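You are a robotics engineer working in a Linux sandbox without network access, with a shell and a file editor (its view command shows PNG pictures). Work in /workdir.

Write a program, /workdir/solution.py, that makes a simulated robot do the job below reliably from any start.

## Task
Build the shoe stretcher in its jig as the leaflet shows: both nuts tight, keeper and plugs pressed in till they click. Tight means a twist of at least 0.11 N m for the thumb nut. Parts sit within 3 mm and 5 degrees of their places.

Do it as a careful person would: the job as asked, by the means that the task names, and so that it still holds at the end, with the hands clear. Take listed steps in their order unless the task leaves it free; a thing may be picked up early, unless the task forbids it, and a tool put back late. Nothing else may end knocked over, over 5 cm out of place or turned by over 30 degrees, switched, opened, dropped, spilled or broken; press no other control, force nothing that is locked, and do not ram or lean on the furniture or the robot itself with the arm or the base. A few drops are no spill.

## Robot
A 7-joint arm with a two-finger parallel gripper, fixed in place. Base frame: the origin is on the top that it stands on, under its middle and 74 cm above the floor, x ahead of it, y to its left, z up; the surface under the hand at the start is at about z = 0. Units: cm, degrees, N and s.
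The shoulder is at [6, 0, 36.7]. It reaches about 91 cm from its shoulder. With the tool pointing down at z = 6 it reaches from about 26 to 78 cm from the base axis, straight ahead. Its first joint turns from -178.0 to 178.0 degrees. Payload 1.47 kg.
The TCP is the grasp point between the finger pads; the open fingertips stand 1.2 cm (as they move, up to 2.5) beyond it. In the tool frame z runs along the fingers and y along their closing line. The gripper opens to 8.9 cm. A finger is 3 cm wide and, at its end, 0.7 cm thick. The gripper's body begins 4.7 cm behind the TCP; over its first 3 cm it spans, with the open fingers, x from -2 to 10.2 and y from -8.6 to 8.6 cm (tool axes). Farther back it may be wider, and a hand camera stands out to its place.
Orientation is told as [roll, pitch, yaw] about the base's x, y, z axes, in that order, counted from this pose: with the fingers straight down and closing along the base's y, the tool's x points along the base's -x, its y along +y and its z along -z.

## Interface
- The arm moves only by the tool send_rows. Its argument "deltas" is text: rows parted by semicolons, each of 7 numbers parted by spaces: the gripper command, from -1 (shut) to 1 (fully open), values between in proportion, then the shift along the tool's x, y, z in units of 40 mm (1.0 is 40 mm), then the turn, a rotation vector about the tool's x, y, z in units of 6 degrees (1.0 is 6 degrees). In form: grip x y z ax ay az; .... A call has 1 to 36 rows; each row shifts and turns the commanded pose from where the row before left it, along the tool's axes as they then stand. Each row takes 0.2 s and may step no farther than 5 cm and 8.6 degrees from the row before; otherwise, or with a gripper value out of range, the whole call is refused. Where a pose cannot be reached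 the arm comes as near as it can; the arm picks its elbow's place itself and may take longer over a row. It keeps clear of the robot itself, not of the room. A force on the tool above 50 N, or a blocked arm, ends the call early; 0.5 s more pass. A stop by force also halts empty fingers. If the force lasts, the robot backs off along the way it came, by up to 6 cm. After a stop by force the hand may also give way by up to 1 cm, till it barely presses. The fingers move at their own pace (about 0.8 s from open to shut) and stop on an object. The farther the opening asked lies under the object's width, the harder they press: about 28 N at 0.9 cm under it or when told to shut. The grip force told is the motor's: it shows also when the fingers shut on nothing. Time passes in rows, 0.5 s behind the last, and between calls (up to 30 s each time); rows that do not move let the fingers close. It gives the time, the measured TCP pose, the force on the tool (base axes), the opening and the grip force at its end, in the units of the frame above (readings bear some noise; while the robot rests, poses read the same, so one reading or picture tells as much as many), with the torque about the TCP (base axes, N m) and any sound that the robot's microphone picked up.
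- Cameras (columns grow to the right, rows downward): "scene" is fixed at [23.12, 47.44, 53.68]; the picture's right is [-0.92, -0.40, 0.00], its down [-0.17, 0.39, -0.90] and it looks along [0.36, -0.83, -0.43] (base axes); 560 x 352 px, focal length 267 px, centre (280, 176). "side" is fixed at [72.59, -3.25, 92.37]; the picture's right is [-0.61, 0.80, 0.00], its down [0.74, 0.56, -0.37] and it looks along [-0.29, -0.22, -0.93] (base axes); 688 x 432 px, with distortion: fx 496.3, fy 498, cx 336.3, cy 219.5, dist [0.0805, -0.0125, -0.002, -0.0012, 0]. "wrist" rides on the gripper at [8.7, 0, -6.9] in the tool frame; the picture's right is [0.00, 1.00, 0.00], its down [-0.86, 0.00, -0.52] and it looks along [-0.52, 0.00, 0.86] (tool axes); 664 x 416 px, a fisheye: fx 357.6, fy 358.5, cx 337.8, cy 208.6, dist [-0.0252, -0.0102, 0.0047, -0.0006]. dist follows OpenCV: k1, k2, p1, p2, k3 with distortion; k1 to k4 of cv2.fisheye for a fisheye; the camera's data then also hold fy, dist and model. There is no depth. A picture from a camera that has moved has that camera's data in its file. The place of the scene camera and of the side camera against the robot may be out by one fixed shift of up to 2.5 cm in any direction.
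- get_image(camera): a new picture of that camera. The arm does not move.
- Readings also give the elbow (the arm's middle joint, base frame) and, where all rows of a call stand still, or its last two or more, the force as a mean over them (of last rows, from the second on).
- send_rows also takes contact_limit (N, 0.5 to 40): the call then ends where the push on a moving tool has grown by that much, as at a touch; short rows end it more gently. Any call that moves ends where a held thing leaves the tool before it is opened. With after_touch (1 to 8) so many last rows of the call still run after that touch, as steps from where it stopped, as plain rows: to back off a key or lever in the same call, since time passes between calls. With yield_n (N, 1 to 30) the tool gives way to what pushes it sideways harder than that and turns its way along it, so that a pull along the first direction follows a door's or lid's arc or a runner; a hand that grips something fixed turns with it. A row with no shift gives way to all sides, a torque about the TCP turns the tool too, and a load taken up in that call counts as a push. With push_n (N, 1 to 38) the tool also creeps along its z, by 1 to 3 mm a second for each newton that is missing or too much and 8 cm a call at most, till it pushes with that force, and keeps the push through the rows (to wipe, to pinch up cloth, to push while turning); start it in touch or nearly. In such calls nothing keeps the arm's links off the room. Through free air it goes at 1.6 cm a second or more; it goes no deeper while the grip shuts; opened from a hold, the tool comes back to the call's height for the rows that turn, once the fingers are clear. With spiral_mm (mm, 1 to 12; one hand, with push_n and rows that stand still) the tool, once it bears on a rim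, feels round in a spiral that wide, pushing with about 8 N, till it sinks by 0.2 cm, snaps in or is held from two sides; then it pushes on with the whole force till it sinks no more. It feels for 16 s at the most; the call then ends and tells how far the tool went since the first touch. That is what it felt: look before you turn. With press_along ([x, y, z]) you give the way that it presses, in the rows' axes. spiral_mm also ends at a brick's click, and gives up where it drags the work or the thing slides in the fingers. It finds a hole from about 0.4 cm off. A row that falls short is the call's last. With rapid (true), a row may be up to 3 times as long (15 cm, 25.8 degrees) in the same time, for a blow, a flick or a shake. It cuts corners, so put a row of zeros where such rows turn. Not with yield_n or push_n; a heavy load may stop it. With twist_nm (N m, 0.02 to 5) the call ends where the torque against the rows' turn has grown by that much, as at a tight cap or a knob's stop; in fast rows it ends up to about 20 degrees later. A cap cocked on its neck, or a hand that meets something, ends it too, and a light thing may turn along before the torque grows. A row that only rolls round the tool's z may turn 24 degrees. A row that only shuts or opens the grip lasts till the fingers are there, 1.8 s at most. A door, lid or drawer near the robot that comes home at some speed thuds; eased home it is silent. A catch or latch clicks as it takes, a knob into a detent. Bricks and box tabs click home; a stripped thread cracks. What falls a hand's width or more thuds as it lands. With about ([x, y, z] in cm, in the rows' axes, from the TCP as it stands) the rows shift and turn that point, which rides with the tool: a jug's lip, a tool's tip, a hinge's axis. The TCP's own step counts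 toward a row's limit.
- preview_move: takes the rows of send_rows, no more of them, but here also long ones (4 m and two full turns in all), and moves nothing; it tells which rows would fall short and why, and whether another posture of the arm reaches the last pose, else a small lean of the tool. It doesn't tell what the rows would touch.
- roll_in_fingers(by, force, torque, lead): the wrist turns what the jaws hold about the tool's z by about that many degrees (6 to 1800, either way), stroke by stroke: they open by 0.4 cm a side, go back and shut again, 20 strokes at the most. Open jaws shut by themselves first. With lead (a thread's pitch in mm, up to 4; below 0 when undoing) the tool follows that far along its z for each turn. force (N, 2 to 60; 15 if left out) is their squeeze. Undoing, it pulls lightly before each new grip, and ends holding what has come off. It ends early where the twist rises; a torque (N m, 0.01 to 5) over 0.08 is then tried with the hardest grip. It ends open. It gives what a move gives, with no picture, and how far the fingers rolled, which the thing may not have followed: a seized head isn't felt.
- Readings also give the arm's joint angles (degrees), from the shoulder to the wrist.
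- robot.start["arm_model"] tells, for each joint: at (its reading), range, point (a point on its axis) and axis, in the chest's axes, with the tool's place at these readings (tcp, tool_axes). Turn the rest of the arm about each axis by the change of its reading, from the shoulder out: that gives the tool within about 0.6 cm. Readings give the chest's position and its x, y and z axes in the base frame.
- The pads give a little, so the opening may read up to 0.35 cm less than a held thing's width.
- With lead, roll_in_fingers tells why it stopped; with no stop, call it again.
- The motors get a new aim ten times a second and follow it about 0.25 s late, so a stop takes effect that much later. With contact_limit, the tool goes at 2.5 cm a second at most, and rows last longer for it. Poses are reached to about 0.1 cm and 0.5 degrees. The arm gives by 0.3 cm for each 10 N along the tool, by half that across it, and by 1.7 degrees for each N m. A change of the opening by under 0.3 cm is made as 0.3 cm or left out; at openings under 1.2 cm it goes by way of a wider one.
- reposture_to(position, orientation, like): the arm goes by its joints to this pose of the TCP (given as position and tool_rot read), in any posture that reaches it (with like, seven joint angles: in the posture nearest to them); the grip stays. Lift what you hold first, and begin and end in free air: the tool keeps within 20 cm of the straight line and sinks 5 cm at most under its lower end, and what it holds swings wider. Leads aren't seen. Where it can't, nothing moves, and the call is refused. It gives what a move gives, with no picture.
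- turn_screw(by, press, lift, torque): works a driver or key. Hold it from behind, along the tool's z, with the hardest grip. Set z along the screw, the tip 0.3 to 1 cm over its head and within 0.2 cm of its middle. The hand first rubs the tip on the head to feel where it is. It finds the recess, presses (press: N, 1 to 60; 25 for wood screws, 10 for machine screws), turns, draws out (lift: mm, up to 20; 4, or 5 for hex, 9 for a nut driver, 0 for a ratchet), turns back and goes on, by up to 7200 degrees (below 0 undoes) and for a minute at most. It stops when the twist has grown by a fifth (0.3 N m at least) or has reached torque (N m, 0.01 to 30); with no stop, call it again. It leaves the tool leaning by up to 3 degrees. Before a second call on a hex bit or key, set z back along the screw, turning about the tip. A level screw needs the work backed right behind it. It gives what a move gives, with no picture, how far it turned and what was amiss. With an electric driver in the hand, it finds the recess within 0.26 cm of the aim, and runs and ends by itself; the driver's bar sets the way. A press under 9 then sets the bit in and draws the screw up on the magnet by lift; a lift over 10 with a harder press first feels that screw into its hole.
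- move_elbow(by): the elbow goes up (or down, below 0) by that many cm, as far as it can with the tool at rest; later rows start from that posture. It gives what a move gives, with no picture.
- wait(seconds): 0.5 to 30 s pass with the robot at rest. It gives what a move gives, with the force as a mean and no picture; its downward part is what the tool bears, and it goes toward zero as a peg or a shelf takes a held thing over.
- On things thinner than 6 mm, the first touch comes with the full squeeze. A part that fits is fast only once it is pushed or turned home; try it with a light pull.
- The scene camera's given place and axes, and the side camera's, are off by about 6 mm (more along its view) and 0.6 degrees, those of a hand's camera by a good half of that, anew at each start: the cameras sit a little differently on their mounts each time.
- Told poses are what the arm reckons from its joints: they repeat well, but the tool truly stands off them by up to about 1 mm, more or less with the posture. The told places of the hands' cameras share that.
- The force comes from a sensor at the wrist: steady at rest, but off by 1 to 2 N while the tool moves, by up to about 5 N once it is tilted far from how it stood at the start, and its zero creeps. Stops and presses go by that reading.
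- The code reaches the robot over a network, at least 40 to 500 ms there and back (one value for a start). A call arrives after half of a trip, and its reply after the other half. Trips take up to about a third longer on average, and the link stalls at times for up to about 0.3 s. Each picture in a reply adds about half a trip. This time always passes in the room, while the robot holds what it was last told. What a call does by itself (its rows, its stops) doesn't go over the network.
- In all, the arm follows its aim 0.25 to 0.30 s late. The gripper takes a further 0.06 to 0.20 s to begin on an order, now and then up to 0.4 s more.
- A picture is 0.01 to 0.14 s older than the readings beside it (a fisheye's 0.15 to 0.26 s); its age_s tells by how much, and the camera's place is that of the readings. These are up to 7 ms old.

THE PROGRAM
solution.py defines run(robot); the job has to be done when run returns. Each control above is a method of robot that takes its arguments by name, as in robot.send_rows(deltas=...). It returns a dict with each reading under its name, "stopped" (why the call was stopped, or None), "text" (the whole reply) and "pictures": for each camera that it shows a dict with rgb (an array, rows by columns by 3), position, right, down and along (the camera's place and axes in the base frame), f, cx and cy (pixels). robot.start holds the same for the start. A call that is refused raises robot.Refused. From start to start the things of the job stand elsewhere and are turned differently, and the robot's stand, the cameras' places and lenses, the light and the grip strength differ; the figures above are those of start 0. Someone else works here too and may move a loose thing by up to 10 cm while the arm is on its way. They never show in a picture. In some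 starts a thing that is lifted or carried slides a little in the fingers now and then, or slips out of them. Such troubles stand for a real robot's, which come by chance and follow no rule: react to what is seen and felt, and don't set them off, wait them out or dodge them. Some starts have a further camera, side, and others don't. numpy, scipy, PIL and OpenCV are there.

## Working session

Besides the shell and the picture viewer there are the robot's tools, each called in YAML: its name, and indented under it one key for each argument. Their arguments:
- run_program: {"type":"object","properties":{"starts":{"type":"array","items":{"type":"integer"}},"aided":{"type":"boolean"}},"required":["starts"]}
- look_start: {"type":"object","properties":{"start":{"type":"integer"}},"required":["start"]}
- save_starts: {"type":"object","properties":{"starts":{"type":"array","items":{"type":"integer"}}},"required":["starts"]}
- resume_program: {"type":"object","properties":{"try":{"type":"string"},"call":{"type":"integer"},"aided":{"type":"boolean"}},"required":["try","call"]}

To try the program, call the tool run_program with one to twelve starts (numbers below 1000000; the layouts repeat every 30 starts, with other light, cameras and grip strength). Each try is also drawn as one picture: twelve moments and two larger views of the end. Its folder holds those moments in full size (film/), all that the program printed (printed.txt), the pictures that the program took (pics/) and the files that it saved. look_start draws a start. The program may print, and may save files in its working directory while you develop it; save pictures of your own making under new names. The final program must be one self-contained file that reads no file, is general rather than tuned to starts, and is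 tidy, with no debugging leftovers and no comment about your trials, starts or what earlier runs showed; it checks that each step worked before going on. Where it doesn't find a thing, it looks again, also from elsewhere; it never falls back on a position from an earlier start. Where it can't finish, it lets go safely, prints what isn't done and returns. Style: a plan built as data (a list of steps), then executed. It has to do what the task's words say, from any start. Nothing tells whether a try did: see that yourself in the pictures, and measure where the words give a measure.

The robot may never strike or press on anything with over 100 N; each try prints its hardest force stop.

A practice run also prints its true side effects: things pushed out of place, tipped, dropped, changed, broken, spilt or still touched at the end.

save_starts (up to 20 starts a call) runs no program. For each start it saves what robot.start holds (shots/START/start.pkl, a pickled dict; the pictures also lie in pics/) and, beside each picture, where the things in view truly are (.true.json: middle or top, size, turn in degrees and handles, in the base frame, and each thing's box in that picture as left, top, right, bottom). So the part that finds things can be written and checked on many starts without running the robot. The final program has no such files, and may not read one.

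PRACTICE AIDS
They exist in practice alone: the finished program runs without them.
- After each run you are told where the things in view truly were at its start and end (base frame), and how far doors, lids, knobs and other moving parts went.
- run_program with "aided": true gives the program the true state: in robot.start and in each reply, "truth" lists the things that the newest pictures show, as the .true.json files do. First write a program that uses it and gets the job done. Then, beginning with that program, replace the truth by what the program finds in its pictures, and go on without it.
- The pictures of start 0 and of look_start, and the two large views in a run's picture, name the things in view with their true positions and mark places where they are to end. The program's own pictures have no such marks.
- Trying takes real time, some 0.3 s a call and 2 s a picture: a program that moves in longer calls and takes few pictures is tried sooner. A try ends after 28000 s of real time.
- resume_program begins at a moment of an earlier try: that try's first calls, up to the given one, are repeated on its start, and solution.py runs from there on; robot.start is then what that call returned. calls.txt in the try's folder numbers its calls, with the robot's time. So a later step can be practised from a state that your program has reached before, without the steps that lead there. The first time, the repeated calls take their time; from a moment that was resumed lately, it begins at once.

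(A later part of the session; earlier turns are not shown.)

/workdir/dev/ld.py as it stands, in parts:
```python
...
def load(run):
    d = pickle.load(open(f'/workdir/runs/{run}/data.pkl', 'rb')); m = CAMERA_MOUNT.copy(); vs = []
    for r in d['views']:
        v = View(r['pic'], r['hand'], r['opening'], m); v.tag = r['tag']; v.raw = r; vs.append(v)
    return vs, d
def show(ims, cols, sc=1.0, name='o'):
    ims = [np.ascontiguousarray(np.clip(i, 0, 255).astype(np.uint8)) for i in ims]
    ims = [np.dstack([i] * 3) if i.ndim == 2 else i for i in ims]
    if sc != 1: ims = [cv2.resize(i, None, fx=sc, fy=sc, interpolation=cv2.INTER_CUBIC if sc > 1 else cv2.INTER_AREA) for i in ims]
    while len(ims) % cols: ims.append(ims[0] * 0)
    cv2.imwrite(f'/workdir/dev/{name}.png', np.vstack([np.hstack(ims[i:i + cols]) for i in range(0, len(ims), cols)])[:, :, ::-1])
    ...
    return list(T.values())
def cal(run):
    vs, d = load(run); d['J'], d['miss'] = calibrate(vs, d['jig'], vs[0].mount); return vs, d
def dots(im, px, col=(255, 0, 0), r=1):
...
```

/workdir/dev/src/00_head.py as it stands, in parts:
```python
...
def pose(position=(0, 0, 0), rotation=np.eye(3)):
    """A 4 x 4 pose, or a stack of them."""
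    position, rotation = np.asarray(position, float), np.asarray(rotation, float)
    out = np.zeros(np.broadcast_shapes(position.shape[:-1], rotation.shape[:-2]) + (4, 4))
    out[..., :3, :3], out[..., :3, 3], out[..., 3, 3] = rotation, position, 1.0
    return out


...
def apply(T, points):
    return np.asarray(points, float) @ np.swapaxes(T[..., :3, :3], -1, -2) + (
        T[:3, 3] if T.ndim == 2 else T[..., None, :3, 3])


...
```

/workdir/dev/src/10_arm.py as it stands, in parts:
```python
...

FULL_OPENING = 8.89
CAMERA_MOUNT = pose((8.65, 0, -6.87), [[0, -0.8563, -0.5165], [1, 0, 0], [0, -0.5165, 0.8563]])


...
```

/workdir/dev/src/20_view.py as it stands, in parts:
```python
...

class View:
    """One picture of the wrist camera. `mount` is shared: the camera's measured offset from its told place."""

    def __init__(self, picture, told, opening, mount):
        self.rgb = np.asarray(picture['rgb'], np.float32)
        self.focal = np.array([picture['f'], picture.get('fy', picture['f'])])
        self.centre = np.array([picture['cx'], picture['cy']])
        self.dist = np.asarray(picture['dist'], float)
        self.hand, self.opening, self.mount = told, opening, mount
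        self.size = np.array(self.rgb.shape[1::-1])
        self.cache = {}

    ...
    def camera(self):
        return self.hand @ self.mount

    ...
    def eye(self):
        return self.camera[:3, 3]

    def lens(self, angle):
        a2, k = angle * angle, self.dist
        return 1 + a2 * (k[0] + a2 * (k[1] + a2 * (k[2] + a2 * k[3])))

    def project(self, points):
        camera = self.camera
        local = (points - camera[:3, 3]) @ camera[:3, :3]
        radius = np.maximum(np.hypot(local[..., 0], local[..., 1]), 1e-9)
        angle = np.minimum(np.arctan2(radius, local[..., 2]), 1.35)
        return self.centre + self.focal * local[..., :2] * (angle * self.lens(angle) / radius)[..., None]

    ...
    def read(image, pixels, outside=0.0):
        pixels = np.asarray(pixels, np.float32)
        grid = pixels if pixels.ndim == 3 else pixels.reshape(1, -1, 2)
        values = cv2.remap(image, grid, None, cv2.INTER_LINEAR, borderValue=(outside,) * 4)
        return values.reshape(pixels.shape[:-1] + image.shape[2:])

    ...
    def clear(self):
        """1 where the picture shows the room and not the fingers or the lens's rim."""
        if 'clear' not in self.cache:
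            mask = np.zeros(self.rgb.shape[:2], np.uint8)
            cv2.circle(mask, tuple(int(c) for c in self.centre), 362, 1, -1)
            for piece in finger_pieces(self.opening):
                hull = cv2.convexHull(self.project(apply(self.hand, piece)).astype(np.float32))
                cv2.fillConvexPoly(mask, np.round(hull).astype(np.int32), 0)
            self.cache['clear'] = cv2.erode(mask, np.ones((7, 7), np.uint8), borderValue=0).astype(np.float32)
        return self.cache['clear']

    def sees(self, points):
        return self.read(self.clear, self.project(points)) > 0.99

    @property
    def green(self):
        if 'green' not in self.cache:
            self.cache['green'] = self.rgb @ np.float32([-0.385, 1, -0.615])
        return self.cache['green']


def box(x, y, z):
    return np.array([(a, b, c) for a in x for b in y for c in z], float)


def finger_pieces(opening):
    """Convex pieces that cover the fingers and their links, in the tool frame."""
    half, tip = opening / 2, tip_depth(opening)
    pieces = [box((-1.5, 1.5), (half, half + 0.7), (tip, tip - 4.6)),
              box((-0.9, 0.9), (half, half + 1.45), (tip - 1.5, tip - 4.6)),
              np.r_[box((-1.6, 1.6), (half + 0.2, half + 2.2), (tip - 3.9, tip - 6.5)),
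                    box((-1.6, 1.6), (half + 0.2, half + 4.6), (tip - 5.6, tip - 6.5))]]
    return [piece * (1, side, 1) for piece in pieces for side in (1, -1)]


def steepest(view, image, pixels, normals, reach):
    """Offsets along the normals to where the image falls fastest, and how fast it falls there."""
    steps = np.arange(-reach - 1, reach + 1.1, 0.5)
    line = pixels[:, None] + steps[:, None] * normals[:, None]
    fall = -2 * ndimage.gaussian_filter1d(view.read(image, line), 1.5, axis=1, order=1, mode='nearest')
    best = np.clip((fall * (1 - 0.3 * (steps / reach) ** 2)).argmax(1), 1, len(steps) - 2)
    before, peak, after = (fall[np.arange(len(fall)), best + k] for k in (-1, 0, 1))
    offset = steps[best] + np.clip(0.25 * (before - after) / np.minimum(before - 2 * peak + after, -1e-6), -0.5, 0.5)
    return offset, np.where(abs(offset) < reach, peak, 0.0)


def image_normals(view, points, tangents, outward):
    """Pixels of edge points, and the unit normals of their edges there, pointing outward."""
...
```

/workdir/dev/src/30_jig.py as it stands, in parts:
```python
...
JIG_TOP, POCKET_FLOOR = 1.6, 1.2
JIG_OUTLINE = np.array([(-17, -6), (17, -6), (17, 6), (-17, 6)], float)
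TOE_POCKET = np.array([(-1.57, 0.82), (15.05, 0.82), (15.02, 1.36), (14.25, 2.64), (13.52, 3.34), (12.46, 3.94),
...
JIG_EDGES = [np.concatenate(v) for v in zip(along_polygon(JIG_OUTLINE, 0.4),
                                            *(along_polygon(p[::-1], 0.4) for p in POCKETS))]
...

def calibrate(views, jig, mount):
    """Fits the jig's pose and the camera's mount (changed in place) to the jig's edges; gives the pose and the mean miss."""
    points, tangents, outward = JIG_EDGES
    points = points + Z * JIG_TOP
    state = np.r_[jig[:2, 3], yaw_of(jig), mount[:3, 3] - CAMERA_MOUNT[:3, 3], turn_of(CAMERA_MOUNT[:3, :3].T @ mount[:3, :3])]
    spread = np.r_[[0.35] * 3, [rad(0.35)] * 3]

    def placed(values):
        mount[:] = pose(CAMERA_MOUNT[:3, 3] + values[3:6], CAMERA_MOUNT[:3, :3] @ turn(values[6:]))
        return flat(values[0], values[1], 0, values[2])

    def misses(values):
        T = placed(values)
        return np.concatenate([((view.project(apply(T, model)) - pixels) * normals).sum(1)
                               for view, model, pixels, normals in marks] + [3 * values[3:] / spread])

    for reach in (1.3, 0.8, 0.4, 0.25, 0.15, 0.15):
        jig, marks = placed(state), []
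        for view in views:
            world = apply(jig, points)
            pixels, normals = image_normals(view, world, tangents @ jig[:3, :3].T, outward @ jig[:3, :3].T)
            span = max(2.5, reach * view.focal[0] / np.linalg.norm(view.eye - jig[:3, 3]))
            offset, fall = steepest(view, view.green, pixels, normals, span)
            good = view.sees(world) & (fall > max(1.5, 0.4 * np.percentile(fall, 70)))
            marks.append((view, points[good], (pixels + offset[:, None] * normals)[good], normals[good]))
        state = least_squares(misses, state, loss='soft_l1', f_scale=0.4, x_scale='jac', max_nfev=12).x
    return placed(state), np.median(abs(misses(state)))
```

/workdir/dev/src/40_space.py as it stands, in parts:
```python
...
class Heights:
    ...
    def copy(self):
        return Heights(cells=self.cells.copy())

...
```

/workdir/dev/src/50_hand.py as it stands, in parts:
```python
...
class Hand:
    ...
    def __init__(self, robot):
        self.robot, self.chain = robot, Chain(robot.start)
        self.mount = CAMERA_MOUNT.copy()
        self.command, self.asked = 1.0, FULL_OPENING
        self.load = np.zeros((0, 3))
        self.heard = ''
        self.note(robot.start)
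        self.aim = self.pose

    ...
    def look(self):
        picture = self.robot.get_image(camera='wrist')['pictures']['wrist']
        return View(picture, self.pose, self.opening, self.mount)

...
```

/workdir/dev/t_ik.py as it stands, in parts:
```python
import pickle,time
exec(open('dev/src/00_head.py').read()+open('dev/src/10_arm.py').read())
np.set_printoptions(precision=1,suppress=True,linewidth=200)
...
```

View /workdir/dev/o.png

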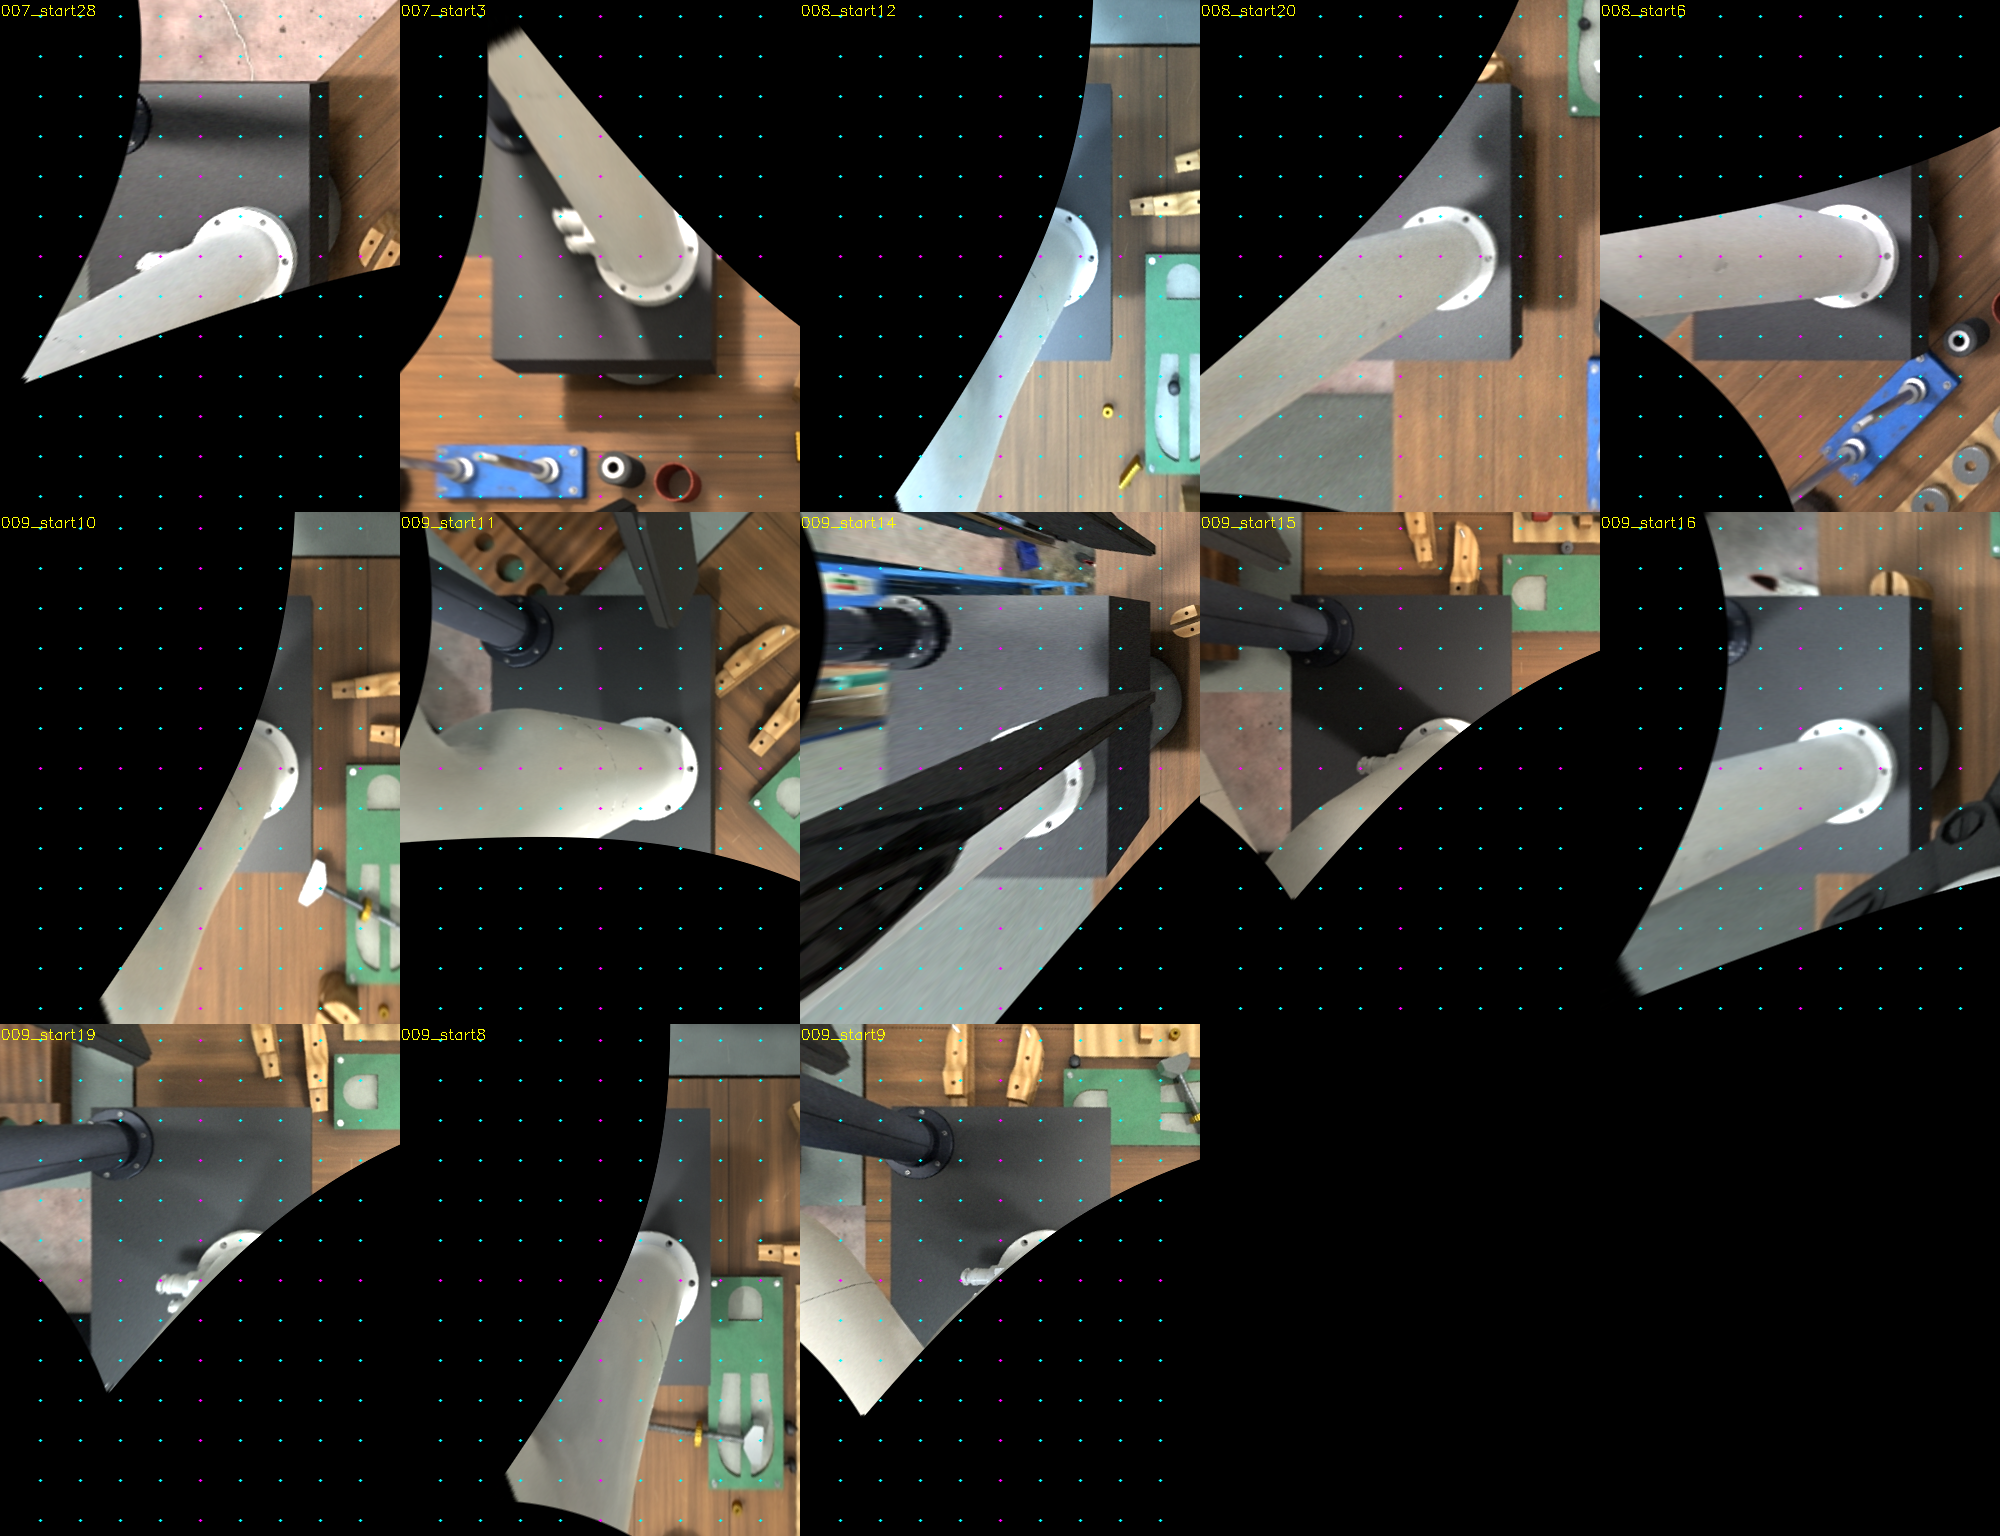

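```bash
cd /workdir
cd dev && python - <<'EOF'
s=open('src/20_view.py').read()
s=s.replace('''class View:
    """One picture of the wrist camera. `mount` is shared: the camera's measured offset from its told place."""

    def __init__(self, picture, told, opening, mount):''','''def soft(value):
    return 0.5 + 0.5 * np.tanh(0.5 * value)


@dataclass
class Lens:
    """What is measured about the wrist camera: its place on the tool, and the gains that undo its colour cast."""
    mount: np.ndarray = field(default_factory=CAMERA_MOUNT.copy)
    gains: np.ndarray = field(default_factory=lambda: np.ones(3, np.float32))


class View:
    """One picture of the wrist camera."""

    def __init__(self, picture, hand, opening, lens):''')
s=s.replace("self.hand, self.opening, self.mount = told, opening, mount","self.hand, self.opening, self.lens = hand, opening, lens")
s=s.replace("return self.hand @ self.mount","return self.hand @ self.lens.mount")
s=s.replace("def lens(self, angle)","def bend(self, angle)").replace("self.lens(angle)","self.bend(angle)")
s=s.replace('''        return self.cache['green']
''','''        return self.cache['green']

    def layer(self, name):
        """For each pixel: how well it fits a material's colour, its log brightness, or how much it is a dark spot."""
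        if name not in self.cache:
            rgb = cv2.GaussianBlur(self.rgb, (0, 0), 0.7)
            r, light, b = cv2.split(np.log(rgb * self.lens.gains + 4))
            redder, warmer = r - light, light - b
            grey = soft((0.18 - np.hypot(redder, warmer + 0.03)) / 0.025)
            glare = soft((rgb[..., :2].min(2) - 238) / 3) * soft((abs(warmer - 0.28) - 0.13) / 0.02)
            bright = np.log(rgb @ np.float32([0.5, 0.4, 0.1]) + 10)
            blurs = [cv2.GaussianBlur(bright, (0, 0), s) for s in (0.9, 1.5, 2.5, 4.2, 7.0)]
            self.cache.update(
                bright=bright, spot=np.max([wide - fine for fine, wide in zip(blurs, blurs[2:])], 0),
                black=grey * soft((4.68 - light) / 0.07), steel=np.maximum(grey * soft((light - 3.95) / 0.08), glare),
                brass=np.maximum(soft((warmer - 0.52 - 0.3 * np.maximum(0, 4.4 - light)) / 0.035), 0.7 * glare),
                red=soft((redder - warmer - 0.27) / 0.035) * soft((redder - 0.3) / 0.03),
                wood=soft((light - 4.72) / 0.12 + np.minimum(0.035 - redder + warmer, 0.1) / 0.025)
                * soft((redder - 0.07) / 0.015) * soft((0.52 - warmer) / 0.03))
        return self.cache[name]

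    def value(self, name, points, unseen=0.0):
        pixels = self.project(points)
        return np.where(self.read(self.clear, pixels) > 0.99, self.read(self.layer(name), pixels), unseen)

    def scale(self, point):
        """Pixels to a cm at a point."""
        return self.focal[0] / np.linalg.norm(point - self.eye, axis=-1)
''')
s=s.replace('''    def sees(self, points):
        return self.read(self.clear, self.project(points)) > 0.99
''','''    def sees(self, points):
        return (self.read(self.clear, self.project(points)) > 0.99) & ~behind_stand(self.eye, points)
''')
s=s.replace('''def finger_pieces(opening):''','''def behind_stand(eye, points):
    """Whether the robot's plate hides points from an eye."""
    hidden = False
    for z in (PLATE[2][0], PLATE[2][1]):
        share = np.clip((z - points[..., 2:]) / np.maximum(eye[2] - points[..., 2:], 1e-3), 0, 1)
        x, y, _ = np.moveaxis(points + share * (eye - points), -1, 0)
        hidden = hidden | (x > PLATE[0][0]) & (x < PLATE[0][1]) & (y > PLATE[1][0]) & (y < PLATE[1][1])
    return hidden


def finger_pieces(opening):''')
s=s.replace('''        pixels = self.project(points)
        return np.where(self.read(self.clear, pixels) > 0.99, self.read(self.layer(name), pixels), unseen)''','''        return np.where(self.sees(points), self.read(self.layer(name), self.project(points)), unseen)''')
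s=s.replace("cv2.circle(mask, tuple(int(c) for c in self.centre), 362, 1, -1)","cv2.circle(mask, tuple(int(c) for c in self.centre), int(1.01 * self.focal[0]), 1, -1)")
open('src/20_view.py','w').write(s)
s=open('src/10_arm.py').read()
s=s.replace("FULL_OPENING = 8.89\n","FULL_OPENING = 8.89\nPLATE = ((-13.7, 13.9), (-13.0, 21.7), (7.3, 10.1))\n")
open('src/10_arm.py','w').write(s)
s=open('src/30_jig.py').read()
s=s.replace('def calibrate(views, jig, mount):\n    """Fits the jig\'s pose and the camera\'s mount (changed in place) to the jig\'s edges; gives the pose and the mean miss."""\n    points, tangents, outward = JIG_EDGES\n','def calibrate(views, jig, lens):\n    """Fits the jig\'s pose and the camera\'s mount to the jig\'s edges, and the gains to its green; gives the pose."""\n    mount, (points, tangents, outward) = lens.mount, JIG_EDGES\n')
s=s.replace("    return placed(state), np.median(abs(misses(state)))\n",'''    jig = placed(state)
    patch = apply(jig, box(np.arange(-9, -2, 0.7), np.arange(-5, 5.5), [JIG_TOP]))
    green = np.concatenate([view.read(view.rgb, view.project(patch))[view.sees(patch)] for view in views])
    lens.gains = np.float32(JIG_GREEN / np.median(green, 0))
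    for view in views:
        view.cache.clear()
    return jig
''')
s=s.replace("JIG_OUTLINE =","JIG_GREEN = np.array([82, 125, 102])\nJIG_OUTLINE =",1)
open('src/30_jig.py','w').write(s)
s=open('src/50_hand.py').read()
s=s.replace("self.mount = CAMERA_MOUNT.copy()","self.lens = Lens()").replace("self.opening, self.mount)","self.opening, self.lens)")
open('src/50_hand.py','w').write(s)
s=open('collect.py').read().replace("h.mount","h.lens"); open('collect.py','w').write(s)
s=open('ld.py').read()
s=s.replace("m = CAMERA_MOUNT.copy(); vs = []","m = Lens(); vs = []").replace("d['J'], d['miss'] = calibrate(vs, d['jig'], vs[0].mount)","d['J'] = calibrate([v for v in vs if v.tag in tags] if tags else vs, d['jig'], vs[0].lens)").replace("def cal(run):","def cal(run, tags=None):")
open('ld.py','w').write(s)
EOF
python -c "
exec(open('ld.py').read())
ims=[]
for r,i in [('008_start12',2),('009_start8',2),('009_start14',4),('008_start20',16)]:
    vs,d=cal(r); v=vs[i]; t=time.time(); L=v.layer; L('red'); print(time.time()-t)
    ims+=[v.rgb*v.lens.gains,255*v.clear[...,None]*np.dstack([L('red')+L('brass'),L('brass')+.5*L('steel'),L('black')]),np.dstack([L('spot')*700,L('wood')*160,L('spot')*700])]
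show(ims,3)
"
```

```text
0.029463529586791992
0.025647878646850586
0.02174544334411621
0.020384788513183594
```

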